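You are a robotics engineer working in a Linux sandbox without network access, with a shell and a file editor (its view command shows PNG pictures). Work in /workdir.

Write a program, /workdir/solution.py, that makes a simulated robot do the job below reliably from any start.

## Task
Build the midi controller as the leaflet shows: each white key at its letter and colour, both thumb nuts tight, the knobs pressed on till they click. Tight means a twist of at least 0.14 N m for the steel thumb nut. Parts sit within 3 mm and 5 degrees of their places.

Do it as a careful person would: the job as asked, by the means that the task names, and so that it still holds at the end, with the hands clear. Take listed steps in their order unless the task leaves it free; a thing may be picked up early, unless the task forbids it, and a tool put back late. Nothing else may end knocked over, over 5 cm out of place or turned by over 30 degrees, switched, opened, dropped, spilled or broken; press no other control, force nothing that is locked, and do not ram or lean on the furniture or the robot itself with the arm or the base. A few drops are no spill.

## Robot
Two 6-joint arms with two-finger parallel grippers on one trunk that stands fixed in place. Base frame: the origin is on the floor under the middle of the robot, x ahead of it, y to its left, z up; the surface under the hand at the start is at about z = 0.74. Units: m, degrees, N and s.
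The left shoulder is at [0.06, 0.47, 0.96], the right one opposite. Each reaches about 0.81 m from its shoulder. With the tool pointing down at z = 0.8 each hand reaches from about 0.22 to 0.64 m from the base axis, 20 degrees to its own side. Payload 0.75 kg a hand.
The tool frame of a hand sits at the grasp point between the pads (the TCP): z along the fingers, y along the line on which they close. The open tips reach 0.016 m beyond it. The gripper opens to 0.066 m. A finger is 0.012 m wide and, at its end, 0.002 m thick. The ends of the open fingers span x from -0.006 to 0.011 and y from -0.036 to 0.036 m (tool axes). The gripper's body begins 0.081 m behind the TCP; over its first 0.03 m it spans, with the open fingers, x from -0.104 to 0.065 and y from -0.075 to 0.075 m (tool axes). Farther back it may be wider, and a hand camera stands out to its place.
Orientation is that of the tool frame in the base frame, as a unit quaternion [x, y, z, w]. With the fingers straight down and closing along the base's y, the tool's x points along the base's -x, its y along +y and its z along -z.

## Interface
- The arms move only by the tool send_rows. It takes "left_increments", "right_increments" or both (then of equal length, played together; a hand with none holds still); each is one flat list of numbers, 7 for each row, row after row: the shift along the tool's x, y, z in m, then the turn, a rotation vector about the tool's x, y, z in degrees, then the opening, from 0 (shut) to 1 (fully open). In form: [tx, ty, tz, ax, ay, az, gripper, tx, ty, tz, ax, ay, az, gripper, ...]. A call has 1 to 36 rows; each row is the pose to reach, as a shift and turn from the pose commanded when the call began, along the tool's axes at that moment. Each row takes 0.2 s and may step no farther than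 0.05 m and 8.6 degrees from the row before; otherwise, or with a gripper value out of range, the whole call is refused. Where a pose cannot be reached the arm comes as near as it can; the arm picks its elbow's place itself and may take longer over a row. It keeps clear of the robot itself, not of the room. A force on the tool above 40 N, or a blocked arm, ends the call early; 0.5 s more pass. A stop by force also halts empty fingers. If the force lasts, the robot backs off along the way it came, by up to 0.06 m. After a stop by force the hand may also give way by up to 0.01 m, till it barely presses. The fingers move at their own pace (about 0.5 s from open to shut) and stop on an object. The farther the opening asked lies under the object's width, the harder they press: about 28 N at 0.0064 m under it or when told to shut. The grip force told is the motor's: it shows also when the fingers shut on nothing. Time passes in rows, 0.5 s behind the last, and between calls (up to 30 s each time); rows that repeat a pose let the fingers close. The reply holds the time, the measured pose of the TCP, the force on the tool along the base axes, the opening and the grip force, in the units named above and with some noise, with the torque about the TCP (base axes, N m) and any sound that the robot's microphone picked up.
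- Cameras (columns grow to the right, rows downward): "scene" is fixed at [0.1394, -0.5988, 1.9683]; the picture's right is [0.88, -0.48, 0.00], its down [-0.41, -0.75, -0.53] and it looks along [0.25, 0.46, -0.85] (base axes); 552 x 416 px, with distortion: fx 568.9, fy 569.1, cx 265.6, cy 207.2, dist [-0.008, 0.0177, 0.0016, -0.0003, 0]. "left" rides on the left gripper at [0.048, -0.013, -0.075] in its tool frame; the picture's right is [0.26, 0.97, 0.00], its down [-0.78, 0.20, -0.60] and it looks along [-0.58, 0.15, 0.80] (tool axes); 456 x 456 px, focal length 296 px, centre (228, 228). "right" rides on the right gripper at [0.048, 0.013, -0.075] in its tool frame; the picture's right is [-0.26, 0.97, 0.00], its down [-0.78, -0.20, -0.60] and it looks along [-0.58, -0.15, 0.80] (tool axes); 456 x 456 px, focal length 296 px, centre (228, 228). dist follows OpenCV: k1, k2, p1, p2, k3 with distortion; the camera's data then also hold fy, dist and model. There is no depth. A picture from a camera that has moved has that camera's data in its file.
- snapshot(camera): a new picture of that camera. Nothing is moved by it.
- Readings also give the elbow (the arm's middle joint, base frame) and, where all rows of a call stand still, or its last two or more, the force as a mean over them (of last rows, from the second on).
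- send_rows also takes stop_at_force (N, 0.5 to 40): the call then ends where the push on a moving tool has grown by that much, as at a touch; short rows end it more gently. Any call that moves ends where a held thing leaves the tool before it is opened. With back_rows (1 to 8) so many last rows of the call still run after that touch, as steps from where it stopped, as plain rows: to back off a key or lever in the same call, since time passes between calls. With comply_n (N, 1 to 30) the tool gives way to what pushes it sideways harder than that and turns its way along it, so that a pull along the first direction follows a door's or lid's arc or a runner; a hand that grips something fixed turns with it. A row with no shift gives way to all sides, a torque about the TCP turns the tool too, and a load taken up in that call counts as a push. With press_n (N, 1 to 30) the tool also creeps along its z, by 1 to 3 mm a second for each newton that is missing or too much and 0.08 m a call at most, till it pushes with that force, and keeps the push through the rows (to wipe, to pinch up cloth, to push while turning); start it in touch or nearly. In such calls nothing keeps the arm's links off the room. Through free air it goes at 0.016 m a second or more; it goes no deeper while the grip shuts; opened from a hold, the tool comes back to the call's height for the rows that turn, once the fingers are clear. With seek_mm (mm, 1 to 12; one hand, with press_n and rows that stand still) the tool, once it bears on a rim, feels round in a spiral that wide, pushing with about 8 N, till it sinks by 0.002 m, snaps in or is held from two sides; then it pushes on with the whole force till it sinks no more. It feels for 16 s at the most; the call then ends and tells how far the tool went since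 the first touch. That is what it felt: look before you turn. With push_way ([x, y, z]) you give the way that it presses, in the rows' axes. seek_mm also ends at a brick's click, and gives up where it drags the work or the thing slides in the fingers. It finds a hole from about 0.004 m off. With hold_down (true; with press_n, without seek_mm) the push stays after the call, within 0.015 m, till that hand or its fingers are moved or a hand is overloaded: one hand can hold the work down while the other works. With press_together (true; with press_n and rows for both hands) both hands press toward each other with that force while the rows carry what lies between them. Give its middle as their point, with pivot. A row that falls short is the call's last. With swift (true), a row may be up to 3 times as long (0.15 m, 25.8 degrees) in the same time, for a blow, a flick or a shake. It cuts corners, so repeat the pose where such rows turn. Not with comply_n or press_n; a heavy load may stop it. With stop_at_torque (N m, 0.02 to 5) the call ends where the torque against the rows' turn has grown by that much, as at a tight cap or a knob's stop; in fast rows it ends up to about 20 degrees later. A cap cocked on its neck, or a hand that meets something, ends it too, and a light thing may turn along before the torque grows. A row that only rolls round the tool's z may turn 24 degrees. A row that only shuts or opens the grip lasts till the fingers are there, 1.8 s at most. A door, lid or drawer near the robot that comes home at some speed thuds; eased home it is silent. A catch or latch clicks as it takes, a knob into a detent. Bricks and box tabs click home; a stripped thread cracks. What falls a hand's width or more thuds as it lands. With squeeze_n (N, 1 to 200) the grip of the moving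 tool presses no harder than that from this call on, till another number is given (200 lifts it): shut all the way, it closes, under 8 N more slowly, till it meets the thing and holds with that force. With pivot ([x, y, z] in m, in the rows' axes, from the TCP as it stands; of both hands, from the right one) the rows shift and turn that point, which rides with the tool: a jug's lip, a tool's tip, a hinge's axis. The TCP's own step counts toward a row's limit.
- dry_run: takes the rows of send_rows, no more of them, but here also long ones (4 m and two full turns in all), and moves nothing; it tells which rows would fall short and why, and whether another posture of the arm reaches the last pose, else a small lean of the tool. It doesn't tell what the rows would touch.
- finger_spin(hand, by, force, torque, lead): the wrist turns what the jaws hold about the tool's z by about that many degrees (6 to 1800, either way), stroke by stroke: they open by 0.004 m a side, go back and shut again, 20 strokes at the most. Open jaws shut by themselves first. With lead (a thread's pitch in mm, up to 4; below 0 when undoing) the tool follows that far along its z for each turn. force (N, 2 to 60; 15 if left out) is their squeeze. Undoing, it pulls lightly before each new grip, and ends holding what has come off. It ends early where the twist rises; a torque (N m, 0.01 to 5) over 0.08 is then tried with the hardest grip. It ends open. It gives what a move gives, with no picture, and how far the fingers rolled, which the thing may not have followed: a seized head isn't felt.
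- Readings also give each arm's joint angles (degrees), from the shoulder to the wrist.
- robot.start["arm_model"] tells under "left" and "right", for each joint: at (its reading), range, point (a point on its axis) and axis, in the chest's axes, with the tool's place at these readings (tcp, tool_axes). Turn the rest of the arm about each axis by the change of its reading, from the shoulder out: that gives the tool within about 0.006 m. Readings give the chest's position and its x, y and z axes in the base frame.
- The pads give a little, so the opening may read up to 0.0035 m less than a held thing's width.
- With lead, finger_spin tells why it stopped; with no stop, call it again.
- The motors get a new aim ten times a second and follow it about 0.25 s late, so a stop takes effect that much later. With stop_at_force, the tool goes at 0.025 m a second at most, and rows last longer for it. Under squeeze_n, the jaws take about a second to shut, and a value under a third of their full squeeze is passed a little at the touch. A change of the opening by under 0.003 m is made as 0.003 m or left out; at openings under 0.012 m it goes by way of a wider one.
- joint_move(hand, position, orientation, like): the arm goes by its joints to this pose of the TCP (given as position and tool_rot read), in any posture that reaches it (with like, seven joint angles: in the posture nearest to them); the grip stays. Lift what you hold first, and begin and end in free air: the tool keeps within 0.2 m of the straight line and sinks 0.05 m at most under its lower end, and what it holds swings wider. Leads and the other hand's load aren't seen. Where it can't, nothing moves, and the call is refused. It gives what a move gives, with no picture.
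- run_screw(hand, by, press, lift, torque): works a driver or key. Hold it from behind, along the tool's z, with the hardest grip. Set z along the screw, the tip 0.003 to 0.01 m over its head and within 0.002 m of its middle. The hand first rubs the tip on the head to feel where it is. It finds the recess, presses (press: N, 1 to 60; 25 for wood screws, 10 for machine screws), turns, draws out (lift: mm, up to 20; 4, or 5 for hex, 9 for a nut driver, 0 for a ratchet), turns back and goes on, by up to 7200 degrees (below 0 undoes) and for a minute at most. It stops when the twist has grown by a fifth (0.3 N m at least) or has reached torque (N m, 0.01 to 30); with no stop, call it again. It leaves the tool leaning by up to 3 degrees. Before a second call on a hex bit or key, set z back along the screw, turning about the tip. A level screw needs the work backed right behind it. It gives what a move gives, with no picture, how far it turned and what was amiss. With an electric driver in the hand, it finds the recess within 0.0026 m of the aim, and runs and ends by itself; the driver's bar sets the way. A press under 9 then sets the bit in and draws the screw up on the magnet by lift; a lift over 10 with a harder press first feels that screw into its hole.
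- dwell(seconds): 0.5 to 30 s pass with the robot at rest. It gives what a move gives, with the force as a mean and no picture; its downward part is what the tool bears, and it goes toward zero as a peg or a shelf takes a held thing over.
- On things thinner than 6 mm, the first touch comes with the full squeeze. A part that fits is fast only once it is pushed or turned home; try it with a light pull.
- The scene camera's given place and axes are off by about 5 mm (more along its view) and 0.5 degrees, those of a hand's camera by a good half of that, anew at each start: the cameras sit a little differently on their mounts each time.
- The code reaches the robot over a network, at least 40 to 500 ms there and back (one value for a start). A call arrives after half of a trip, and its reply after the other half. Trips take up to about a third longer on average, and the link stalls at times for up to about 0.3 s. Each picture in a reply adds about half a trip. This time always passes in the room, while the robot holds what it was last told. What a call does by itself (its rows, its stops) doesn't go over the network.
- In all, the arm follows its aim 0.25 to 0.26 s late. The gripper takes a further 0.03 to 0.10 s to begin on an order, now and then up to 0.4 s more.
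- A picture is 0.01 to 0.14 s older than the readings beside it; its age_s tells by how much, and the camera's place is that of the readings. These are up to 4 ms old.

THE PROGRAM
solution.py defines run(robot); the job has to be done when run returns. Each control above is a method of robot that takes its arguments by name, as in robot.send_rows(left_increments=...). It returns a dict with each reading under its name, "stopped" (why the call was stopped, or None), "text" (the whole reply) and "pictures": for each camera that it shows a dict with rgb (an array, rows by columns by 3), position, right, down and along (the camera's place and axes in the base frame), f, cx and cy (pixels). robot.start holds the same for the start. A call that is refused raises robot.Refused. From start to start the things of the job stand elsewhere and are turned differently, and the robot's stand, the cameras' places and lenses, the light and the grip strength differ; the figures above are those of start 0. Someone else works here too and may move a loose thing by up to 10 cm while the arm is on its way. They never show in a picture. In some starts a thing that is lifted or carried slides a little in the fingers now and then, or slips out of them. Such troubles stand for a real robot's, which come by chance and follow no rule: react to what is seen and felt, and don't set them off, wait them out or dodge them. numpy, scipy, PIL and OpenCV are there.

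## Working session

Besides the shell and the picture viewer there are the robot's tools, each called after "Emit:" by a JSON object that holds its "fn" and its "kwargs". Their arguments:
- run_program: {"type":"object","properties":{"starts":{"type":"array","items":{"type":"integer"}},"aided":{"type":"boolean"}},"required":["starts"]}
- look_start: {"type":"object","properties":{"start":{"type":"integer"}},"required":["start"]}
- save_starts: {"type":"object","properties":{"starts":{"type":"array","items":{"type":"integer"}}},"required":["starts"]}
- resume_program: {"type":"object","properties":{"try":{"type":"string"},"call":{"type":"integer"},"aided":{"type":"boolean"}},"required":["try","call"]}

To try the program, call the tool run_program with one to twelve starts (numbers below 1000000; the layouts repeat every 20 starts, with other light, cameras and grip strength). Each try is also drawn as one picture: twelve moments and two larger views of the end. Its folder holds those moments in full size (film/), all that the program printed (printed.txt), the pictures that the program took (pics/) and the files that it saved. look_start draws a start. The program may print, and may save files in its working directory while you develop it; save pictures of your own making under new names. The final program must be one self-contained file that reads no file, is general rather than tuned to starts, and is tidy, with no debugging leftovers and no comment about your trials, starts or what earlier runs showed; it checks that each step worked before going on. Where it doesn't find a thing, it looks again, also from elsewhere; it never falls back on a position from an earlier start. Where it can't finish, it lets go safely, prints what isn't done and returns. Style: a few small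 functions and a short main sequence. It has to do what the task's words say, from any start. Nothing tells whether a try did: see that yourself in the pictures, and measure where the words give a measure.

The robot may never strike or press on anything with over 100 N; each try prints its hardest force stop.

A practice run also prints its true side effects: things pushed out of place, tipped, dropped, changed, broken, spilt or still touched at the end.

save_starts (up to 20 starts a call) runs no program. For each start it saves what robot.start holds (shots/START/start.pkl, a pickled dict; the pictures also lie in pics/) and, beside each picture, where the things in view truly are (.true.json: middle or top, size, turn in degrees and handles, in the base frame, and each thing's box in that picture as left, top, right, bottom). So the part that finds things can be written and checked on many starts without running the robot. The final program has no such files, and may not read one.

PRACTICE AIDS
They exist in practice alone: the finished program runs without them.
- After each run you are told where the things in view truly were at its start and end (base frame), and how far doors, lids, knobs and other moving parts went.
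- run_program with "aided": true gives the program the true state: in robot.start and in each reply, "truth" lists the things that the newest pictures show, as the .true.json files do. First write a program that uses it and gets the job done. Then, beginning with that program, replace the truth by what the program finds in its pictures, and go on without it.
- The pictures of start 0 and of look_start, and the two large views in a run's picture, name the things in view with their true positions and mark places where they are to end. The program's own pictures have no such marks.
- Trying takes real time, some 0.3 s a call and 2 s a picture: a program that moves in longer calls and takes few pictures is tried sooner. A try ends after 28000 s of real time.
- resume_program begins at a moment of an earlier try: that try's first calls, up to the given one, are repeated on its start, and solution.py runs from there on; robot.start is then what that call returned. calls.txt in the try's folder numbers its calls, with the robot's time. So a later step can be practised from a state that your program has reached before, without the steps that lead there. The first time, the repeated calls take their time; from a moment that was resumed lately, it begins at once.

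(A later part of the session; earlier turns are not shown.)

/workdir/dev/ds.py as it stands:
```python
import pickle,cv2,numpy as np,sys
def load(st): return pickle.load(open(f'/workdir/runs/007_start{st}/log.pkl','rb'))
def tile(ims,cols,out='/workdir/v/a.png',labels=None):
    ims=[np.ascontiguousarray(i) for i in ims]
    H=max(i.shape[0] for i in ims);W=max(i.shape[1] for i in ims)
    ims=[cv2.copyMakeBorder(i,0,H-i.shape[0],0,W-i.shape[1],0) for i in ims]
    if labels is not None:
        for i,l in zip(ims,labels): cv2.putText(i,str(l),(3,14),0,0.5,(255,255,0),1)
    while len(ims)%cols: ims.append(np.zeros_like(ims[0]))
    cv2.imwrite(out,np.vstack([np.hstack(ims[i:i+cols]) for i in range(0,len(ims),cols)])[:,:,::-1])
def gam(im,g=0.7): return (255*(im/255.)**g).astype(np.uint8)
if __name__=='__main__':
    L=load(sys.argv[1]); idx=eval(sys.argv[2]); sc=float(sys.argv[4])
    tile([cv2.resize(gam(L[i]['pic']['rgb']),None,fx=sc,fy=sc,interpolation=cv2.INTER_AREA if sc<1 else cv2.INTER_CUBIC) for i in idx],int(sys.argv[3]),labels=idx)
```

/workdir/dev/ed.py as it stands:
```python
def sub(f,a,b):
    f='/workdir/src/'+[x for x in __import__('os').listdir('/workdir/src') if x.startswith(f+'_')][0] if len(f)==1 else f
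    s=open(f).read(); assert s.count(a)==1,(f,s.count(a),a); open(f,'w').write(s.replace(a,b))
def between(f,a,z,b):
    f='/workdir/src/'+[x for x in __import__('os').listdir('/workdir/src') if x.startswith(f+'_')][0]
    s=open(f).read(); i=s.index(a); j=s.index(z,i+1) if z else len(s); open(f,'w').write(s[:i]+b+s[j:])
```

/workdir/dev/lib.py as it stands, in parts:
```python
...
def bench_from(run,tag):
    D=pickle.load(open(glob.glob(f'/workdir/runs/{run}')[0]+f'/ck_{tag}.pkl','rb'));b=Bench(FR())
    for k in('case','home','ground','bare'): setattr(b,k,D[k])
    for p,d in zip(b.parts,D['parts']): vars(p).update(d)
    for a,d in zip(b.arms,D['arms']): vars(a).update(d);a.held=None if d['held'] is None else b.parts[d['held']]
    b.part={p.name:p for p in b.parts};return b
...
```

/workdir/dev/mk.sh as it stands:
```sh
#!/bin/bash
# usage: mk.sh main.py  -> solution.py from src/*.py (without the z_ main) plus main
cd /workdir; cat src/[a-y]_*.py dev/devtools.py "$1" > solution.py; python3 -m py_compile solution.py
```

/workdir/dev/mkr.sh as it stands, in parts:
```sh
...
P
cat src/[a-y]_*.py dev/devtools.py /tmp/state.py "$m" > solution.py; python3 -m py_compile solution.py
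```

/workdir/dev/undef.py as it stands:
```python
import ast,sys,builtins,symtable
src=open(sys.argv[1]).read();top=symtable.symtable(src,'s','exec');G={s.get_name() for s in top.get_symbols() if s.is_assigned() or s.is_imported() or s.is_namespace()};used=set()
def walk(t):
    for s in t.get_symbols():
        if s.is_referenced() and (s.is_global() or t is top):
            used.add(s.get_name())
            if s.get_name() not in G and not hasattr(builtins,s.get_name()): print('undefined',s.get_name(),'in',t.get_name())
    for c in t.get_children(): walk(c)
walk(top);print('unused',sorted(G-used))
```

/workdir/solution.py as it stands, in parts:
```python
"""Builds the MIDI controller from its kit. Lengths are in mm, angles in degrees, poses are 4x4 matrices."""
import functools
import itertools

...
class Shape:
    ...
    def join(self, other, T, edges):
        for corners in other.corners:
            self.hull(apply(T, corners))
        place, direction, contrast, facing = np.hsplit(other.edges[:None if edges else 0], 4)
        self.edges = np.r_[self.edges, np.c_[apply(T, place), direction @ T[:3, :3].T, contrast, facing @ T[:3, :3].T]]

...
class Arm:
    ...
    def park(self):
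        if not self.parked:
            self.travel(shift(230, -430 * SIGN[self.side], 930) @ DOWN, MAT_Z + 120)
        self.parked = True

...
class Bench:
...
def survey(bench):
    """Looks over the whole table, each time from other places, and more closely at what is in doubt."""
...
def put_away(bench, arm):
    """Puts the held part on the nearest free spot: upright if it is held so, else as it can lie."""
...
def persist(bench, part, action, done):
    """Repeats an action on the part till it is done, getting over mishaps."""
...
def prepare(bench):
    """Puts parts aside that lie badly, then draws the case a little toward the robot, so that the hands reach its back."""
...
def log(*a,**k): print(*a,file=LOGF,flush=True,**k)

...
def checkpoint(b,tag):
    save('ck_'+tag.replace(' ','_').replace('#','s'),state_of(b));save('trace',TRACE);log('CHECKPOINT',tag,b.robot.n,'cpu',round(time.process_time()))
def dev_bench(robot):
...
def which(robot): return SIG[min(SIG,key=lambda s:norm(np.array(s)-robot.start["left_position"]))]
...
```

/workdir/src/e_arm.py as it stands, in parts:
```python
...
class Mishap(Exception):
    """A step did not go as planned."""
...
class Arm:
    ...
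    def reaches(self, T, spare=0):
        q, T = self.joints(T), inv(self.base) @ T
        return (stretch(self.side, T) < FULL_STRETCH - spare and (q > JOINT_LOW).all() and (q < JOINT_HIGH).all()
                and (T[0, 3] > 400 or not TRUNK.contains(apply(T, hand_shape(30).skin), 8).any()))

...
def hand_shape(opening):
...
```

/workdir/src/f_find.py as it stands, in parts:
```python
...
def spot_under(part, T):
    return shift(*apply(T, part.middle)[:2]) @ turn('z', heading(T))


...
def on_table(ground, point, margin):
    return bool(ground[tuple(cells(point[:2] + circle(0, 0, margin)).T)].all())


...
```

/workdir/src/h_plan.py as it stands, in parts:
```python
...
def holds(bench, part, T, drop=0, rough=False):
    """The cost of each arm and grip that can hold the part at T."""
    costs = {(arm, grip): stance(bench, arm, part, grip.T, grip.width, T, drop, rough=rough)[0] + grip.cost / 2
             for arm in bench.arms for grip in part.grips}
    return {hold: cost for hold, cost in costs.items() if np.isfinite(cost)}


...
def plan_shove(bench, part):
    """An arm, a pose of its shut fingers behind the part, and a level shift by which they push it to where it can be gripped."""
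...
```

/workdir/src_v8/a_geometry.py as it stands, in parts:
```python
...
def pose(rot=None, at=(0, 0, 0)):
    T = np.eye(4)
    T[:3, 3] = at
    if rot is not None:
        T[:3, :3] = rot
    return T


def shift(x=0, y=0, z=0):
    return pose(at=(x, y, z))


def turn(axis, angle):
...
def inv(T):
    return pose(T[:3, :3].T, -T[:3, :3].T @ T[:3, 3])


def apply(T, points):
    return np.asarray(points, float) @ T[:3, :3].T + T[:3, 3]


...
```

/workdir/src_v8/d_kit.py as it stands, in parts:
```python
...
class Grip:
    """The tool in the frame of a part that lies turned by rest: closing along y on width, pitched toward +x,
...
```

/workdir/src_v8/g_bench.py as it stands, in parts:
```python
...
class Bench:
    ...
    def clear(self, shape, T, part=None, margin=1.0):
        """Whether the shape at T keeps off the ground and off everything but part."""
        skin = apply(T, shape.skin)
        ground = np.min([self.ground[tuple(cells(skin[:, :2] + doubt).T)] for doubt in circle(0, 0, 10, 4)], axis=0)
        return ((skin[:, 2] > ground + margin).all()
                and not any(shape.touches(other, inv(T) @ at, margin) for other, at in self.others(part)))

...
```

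```bash
cd /workdir; cat > /tmp/a.py <<'E'
from lib import *
for run,tag,name in (('028_start11','C_key','C key'),('028_start5','control_rail','control rail')):
    bench=b=bench_from(run,tag);part=p=b.part[name]
    if p.T is None: p.T=b.case@shift(103,0,0)@turn('z',-90)
    for distance, angle in itertools.product((30, 55, 80,110), range(0, 360, 90)):
        way = spot_under(part, part.T) @ turn('z', angle)
        rear, _, low = apply(inv(way) @ part.T, part.corners).min(0)
        there, push = (pose(at=length * way[:3, 0]) for length in (distance, distance + 12))
        n=np.zeros(4,int)
        for pitch, yaw, arm in itertools.product((0, 15, 30,40), range(0, 360, 45), bench.arms):
            tool = way @ shift(rear - 12, 0, low + 4) @ turn('z', yaw) @ Grip((0, 0, 0), 0, pitch, 1).T
            c=np.cumprod([arm.reaches(tool, 14) and arm.reaches(push @ tool, 14) , bench.clear(hand_shape(0), tool)]+[bench.clear(hand_shape(0), pose(at=share * push[:3, 3]) @ tool, part, -1) for share in (0.5, 1)]);n+=c
        print(name,distance,angle,on_table(bench.ground, apply(there @ part.T, part.middle), 35),bench.clear(part.shape, shift(z=4) @ there @ part.T, part, -2),len(holds(bench, part, there @ part.T)),len(holds(bench, part, there @ part.T,rough=True)),n)
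E
dev/py /tmp/a.py
```

```text
C key 30 0 True True 0 2 [24  4  4  4]
C key 30 90 True False 73 141 [22  0  0  0]
C key 30 180 True True 0 21 [9 0 0 0]
C key 30 270 True False 0 0 [22  0  0  0]
C key 55 0 True True 0 7 [23  4  4  3]
C key 55 90 True True 0 127 [21  0  0  0]
C key 55 180 True True 0 37 [8 0 0 0]
C key 55 270 True False 0 0 [20  0  0  0]
C key 80 0 True True 0 7 [20  4  4  2]
C key 80 90 True False 75 135 [21  0  0  0]
C key 80 180 True True 0 103 [8 0 0 0]
C key 80 270 True False 0 44 [18  0  0  0]
C key 110 0 True True 2 14 [17  4  4  1]
C key 110 90 True False 65 151 [21  0  0  0]
C key 110 180 True True 5 145 [8 0 0 0]
C key 110 270 True False 0 37 [7 0 0 0]
control rail 30 0 True True 0 0 [8 1 0 0]
control rail 30 90 True True 1 1 [2 0 0 0]
control rail 30 180 True True 0 0 [4 1 0 0]
control rail 30 270 True False 0 0 [1 0 0 0]
control rail 55 0 True False 5 10 [7 1 0 0]
control rail 55 90 False True 0 10 [1 0 0 0]
control rail 55 180 True False 8 13 [2 0 0 0]
control rail 55 270 True False 0 0 [1 0 0 0]
control rail 80 0 True False 4 18 [5 0 0 0]
control rail 80 90 False True 0 14 [1 0 0 0]
control rail 80 180 True False 9 21 [0 0 0 0]
control rail 80 270 True False 0 0 [1 0 0 0]
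control rail 110 0 True False 5 37 [3 0 0 0]
control rail 110 90 False True 0 0 [0 0 0 0]
control rail 110 180 True False 42 61 [0 0 0 0]
control rail 110 270 True False 0 0 [0 0 0 0]
```

```bash
cd /workdir; cat > /tmp/e.py <<'E'
from ed import *
between('h',"def plan_shove(","def plan_aside",'''def plan_shove(bench, part):
    """An arm, a pose of its shut fingers behind the part, and a level shift by which they push it to where it can be gripped."""
    for wanted, distance, angle in itertools.product((20, 1), (30, 55, 80), range(0, 360, 45 if part.round else 90)):
        way = spot_under(part, part.T) @ turn('z', angle)
        rear, _, low = apply(inv(way) @ part.T, part.corners).min(0)
        there, push = pose(at=distance * way[:3, 0]) @ part.T, (distance + 12) * way[:3, 0]
        if not (on_table(bench.ground, apply(there, part.middle), 25) and bench.clear(part.shape, shift(z=4) @ there, part, -2)
                and len(holds(bench, part, there, rough=True)) >= wanted):
            continue
        for pitch, yaw, flip, arm in itertools.product((0, 15, 30, 40), range(0, 360, 30), (1, 0), bench.arms):
            start = way @ shift(rear - 12, 0, low + 4) @ turn('z', yaw) @ Grip((0, 0, 0), 0, pitch, flip).T
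            tools = [pose(at=share * push) @ start for share in (0, 0.5, 1)]
            if all(arm.reaches(tool, 12) and bench.clear(hand_shape(0), tool, part if k else None, -2) for k, tool in enumerate(tools)):
                return arm, start, push
    raise Mishap(f'there is no way to bring the {part.name} to its place')


''')
E
dev/py /tmp/e.py; cat > /tmp/a.py <<'E'
from lib import *
for run,tag,name in (('028_start11','C_key','C key'),('028_start18','orange_knob','orange knob'),('028_start5','control_rail','control rail')):
    b=bench_from(run,tag);p=b.part[name]
    if p.T is None:
        p.T=b.case@shift(103,0,0)@turn('z',-90)
        for q in b.parts[:14]: q.seated=True
    t=time.time()
    try: a,tool,push=plan_shove(b,p);print(name,a.side,(inv(b.case)@p.T)[:3,3],(inv(b.case)@tool)[:3,3],tool[:3,2],push,time.time()-t)
    except Mishap as m: print(name,m,time.time()-t)
E
dev/py /tmp/a.py
```

```text
C key left [ 29.38 129.65  -0.36] [111.51 133.43  20.02] [-0.01 -0.26 -0.97] [-41.96   1.77   0.  ] 1.072650671005249
orange knob right [  86.41 -215.17   10.14] [  61.18 -222.67   21.76] [-0.02 -0.26 -0.97] [38.08 17.72  0.  ] 0.7816288471221924
control rail left [103.   0.   0.] [103.03 142.44  18.2 ] [-0.02 -0.64 -0.77] [ -2.92 -91.95   0.  ] 2.628019094467163
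```

```bash
cd /workdir; cat > src/z_main.py <<'E'


def build(bench):
    survey(bench)
    checkpoint(bench, 'survey')  # DEV
    prepare(bench)
    checkpoint(bench, 'drawn')  # DEV
    for part in bench.parts:
        persist(bench, part, advance, lambda: part.seated and part.fast)
        print(f'{part.name}: in place')
        checkpoint(bench, part.name)  # DEV


def withdraw(bench):
    """Puts down what is still held and takes the hands clear."""
    for arm in bench.arms:
        if arm.held:
            with contextlib.suppress(Stuck, Mishap):
                put_away(bench, arm)
        with contextlib.suppress(Mishap):
            arm.park()


def run(robot):
    bench = Bench(robot)
    try:
        build(bench)
    except (Stuck, Mishap) as reason:
        print(f'Giving up: {reason}.')
    withdraw(bench)
    undone = [part.name for part in bench.parts if not (part.seated and part.fast)]
    print('Not done: ' + ', '.join(undone) if undone else 'The controller is built.')
E
cat > /tmp/e.py <<'E'
from ed import *
sub('a',"import functools\n","import contextlib\nimport functools\n")
E
dev/py /tmp/e.py
cat > dev/m5.py <<'E'
import traceback
def run(robot):
    b=dev_bench(robot);st=which(robot);log('start',st)
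    try:
        if b.home is None: build(b)
        else:
            for p in b.parts:
                persist(b,p,advance,lambda:p.seated and p.fast);checkpoint(b,p.name)
    except Exception as e:
        print(traceback.format_exc()[-300:]);log(traceback.format_exc())
    checkpoint(b,'end')
    withdraw(b)
    print(sum(p.seated and p.fast for p in b.parts),'of 19',b.robot.n)
E
sed -i 's|src/\[a-y\]_\*.py|src/[a-z]_*.py|' dev/mk.sh; cat dev/mkr.sh; dev/mk.sh dev/m5.py; python3 dev/undef.py solution.py; cat dev/f1.py | head -50
```

```text
#!/bin/bash
# usage: mkr.sh main.py run:checkpoint ... ; prints the calls to resume from
cd /workdir; m=$1; shift; python3 - "$@" <<'P' > /tmp/state.py
import sys,glob,pickle,zlib,base64
S=[]
for a in sys.argv[1:]:
    r,t=a.split(':');d=glob.glob('/workdir/runs/'+r)[0];S.append(pickle.load(open(f'{d}/ck_{t}.pkl','rb')));print(d.split('/')[-1],S[-1]['n'],file=sys.stderr)
print('STATES=pickle.loads(zlib.decompress(base64.b64decode(%r)))'%base64.b64encode(zlib.compress(pickle.dumps(S))))
P
cat src/[a-y]_*.py dev/devtools.py /tmp/state.py "$m" > solution.py; python3 -m py_compile solution.py
undefined STATES in dev_bench
unused ['base64', 'run', 'said', 'zlib']
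exec(open('/workdir/dev/lib.py').read())
exec(open('/workdir/dev/devtools.py').read().replace("LOGF=open('log.txt','w') if __name__!='__main__' else None","LOGF=None").replace("def save(name,x): pickle.dump(x,open(name+'.pkl','wb'))","def save(*a): pass"))
def shot(*a): pass
def trace(*a): pass
class Warp:
    """kinematic robot whose pictures are warped survey pictures"""
    class Refused(Exception): pass
    def __init__(s,V): s.V=V;s.start=FR().start;s.n=0;s.truth=None;s.w=dict(left=.066,right=.066)
    def reply(s):
        r=dict(clock=0,text='',stopped=None)
        for a in s.b.arms:
            T=forward(a.side,a.planned);r|={a.side+'_position':T[:3,3]/1000,a.side+'_tool_rot':Rotation.from_matrix(T[:3,:3]).as_quat(),a.side+'_gripper_width':max(a.grip,s.hold)/1000,a.side+'_contact_force':[0,0,0],a.side+'_moment':[0,0,0],a.side+'_joint angles':[0]*7}
        s.n+=1;return r
    hold=0
    def send_rows(s,**k): return s.reply()
    def joint_move(s,**k): return s.reply()
    def snapshot(s,camera):
        a=s.b.arms[camera=='right'];C=a.tool()@a.mount;u=np.dstack([*np.meshgrid(np.arange(456.),np.arange(456.)),np.zeros((456,456))]);u=(u-(228,228,0))/FOCAL+(0,0,1);d=u@C[:3,:3].T
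        P=C[:3,3]+d*((MAT_Z+17-C[2,3])/np.minimum(d[...,2:],-.05));im=np.zeros((456,456,3),np.float32);aim=P[140,228]
        for v in sorted(s.V,key=lambda v:-norm(v.camera[:2,3]-aim[:2])):
            ok=v.shows(P.reshape(-1,3)).reshape(456,456);im[ok]=(v.colours(pixel(apply(inv(v.camera),P)),v.rgb)*a.mat_colour/v.arm.mat_colour)[ok]
        N=pose(at=a.camera_bias)@forward(a.side,a.q)@a.nominal_mount
        return dict(pictures={camera:dict(rgb=im,right=N[:3,0],down=N[:3,1],along=N[:3,2],position=N[:3,3]/1000)})
if __name__=='__main__':
    run='027_start38';V=[unpack(v) for v in pickle.load(open(f'/workdir/runs/{run}/survey0.pkl','rb'))['views']]
    b=bench_from(run,'survey');r=Warp(V);r.b=b;b.robot=r
    for a in b.arms: a.robot=r;a.calibrated=True
    print([p.T[:3,3] for p in b.parts[9:14]]);b.case,b.ground,b.bare,Ts=pickle.load(open('/tmp/sv38.pkl','rb'))
    for p,T in zip(b.parts,Ts): p.T=T
    print([p.T[:3,3] for p in b.parts[9:14]]);remember(b,b.arms[1]);print([p.name for p in b.parts if precarious(b,p)])
    for p in (b.part['A# key'],b.part['right thumb nut'],b.part['D key']):
        t=time.time();recover(b,p);print(time.time()-t)
    p=b.part['A# key'];m=next_move(b,p);print(m[0].side,m[1].tips,m[2]);r.hold=m[1].width
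    try: carry(b,p,m)
    except Mishap as e: print(e)
    try: recover(b,p);put_away(b,next(a for a in b.arms if a.held))
    except (Mishap,StopIteration) as e: print(repr(e))
    for a in b.arms: a.held=None
    p=b.part['contact strip'];m=next_move(b,p);r.hold=m[1].width
    try: carry(b,p,m)
    except Mishap as e: print(e)
```

```bash
cd /workdir; sed -i 's|src/\[a-y\]_\*.py|src/[a-z]_*.py|' dev/mkr.sh; (timeout 560 dev/py dev/k6.py "['028_start%d'%s for s in (17,0,5,8,9,10,11,12)]" > /tmp/k6a.txt 2>&1 &) ; timeout 560 dev/py dev/k6.py "['028_start%d'%s for s in (14,16,18,19)]+['027_start%d'%s for s in (22,26,35,38)]" > /tmp/k6b.txt 2>&1; sleep 20; cat /tmp/k6a.txt /tmp/k6b.txt
```

```text
python3.13: can't open file '/workdir/dev/dev/k6.py': [Errno 2] No such file or directory
python3.13: can't open file '/workdir/dev/dev/k6.py': [Errno 2] No such file or directory
```

```bash
cd /workdir; (timeout 560 dev/py k6.py "['028_start%d'%s for s in (17,0,5,8,9,10,11,12)]" > /tmp/k6a.txt 2>&1 &) ; timeout 560 dev/py k6.py "['028_start%d'%s for s in (14,16,18,19)]+['027_start%d'%s for s in (22,26,35,38)]" > /tmp/k6b.txt 2>&1; sleep 20; cat /tmp/k6a.txt /tmp/k6b.txt; timeout 200 dev/py f1.py | tail -12
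```

```text
17 54s  st62 C 97 D 98 E 91 F 98 G 98 A 97 B 96 hi93 C#84 D#76 F#69 G#66 A#68 co73 le82 ri73<325,-224,756> or96<326,-330,757> gr85<277,-354,757>
0 46s  st76 C 94 D 98 E 89 F 98 G 97 A 97 B 97 hi89/t19 C#78 D#82 F#76 G#73 A#69 co77 le95<408,-150,756> ri93 or90<453,-249,757> gr89<449,-291,757>
5 54s  st69 C 97 D 98 E 90 F 93/t4 G 96 A 97 B 96 hi93 C#83 D#78 F#76 G#76 A#72 co75 le96<286,-158,756> ri90 or97<361,-204,757> gr91<434,-321,748>
8 60s  st71 C 88 D 96 E 83 F 92/t7 G 85 A 90 B 89 hi81 C#74 D#74 F#70 G#71 A#64 co78/t21 le84<376,-277,755> ri79/t90!(7,90,steel thumb nut) or88<305,-316,748> gr86/t90<405,-429,749>
9 44s  st74 C 98 D 98 E 89 F 97/t4 G 94 A 95 B 98 hi93/t4 C#84 D#83 F#83 G#76 A#75 co76 le99<285,-256,756> ri85 or92<352,-287,756> gr90<288,-321,757>
10 44s  st69 C 96 D 98 E 86 F 95/t4 G 95 A 95 B 96 hi89 C#80 D#69 F#70 G#69 A#67 co72 le94 ri91<373,-158,756> or97<390,-217,756> gr93<489,-398,748>
11 46s  st74 C 96 D 98 E 91 F 94/t8 G 95 A 97 B 97 hi93/t4 C#85 D#78 F#76 G#71 A#70 co78 le97<375,-177,756> ri89 or97<375,-229,757> gr93<444,-363,748>
12 50s  st78 C 96 D 98 E 87 F 94 G 93 A 96 B 95 hi90/t4 C#90 D#83 F#72 G#78 A#76 co77 le98 ri82/t90<344,-202,749> or90/t90<342,-244,749> gr94<379,-304,756>
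14 51s  st70 C 97 D 97 E 90 F 96!(5,0,f key) G 66 A 97 B 97 hi86 C#80 D#71!(8,0,black key) F#66 G#68 A#66 co71 le98<316,-189,757> ri91 or95<328,-234,757> gr87/t90<396,-336,749>
16 40s  st76 C 96 D 98 E 88 F 96 G 96 A 96 B 95 hi94/t6 C#91 D#90 F#79 G#80 A#72/t8!(2,0,black key) co78 le89 ri88<362,-239,757> or97<441,-277,757> gr96<421,-410,748>
18 71s  st68 C 93 D 98 E 90 F 98 G 98 A 97 B 96 hi91/t4 C#72 D#74 F#68 G#68/t13!(3,0,black key) A#79/t90 co74 le82 ri69/t90<293,-266,750> or91<403,-315,757> gr87<413,-406,757>
19 46s  st71 C 96 D 98 E 91 F 94/t6 G 96 A 97 B 94 hi92/t10 C#83 D#77 F#79 G#75 A#69 co76 le95 ri84<435,-288,757> or93<322,-311,757> gr89<268,-353,757>
22 62s  st70 C 96 D 98 E 87 F 92/t6 G 97 A 94 B 95 hi96/t5 C#83/t8 D#77 F#76 G#74 A#73 co78 le95<286,-309,758> ri75/t90 or91<281,-349,757> gr90<332,-456,757>
26 58s  st70 C 94 D 98 E 89 F 96/t4 G 98 A 96 B 90 hi87 C#78 D#69 F#67 G#62 A#66 co72/t16 le89 ri43/t90<351,-237,752> or90<439,-293,757> gr94<368,-345,757>
35 53s  st75 C 95 D 97 E 87 F 91 G 96 A 95 B 97 hi92 C#81 D#76 F#89 G#79 A#75 co78 le88 ri70/t90<254,-262,750> or95<273,-331,757> gr90<314,-353,758>
38 58s  st71 C 91 D 97 E 88 F 97 G 97 A 97 B 96 hi90/t4 C#76 D#73 F#69 G#68 A#83/t96!(2,90,black key) co74 le89 ri73/t90<293,-266,749> or90<402,-315,757> gr91<413,-405,757>
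  miss [ 0.1  -0.2   0.29 -0.01 -0.22  0.37  0.05 -0.21  0.33]
  sink [ 0.1  -0.2   0.29 -0.01 -0.22  0.37  0.05 -0.21  0.33] [0 0 0]
  sink [ 0.1  -0.21  0.29 -0.01 -0.22  0.37  0.05 -0.21  0.33] [0 0 0]
  sink [ 0.1  -0.21  0.29 -0.   -0.21  0.37  0.05 -0.21  0.33] [0 0 0]
  sink [ 0.09 -0.21  0.29 -0.   -0.21  0.37  0.05 -0.21  0.33] [0 0 0]
  sink [ 0.09 -0.21  0.29 -0.   -0.21  0.37  0.05 -0.21  0.33] [0 0 0]
  held 0.2 82 [-0.  0.  0.  0.  0.  0.] w 20.0
  end [ 0.09 -0.21  0.29 -0.   -0.21  0.37  0.05 -0.21  0.33] drop 2.5455283694537236
  case 0.57 363 (array([-0.  , -0.21,  0.63, -0.09,  0.04, -0.04]), np.float64(-0.9))
  case 0.68 532 (array([-0.7 , -3.14,  2.21,  0.23,  0.15,  0.07]), np.float64(1.4))
  seat contact strip 0.0 0.21 207 [ 0.06 -0.37  1.4   0.06 -0.07  0.67  0.06 -0.22  1.04]
the contact strip does not seem to sit right
```

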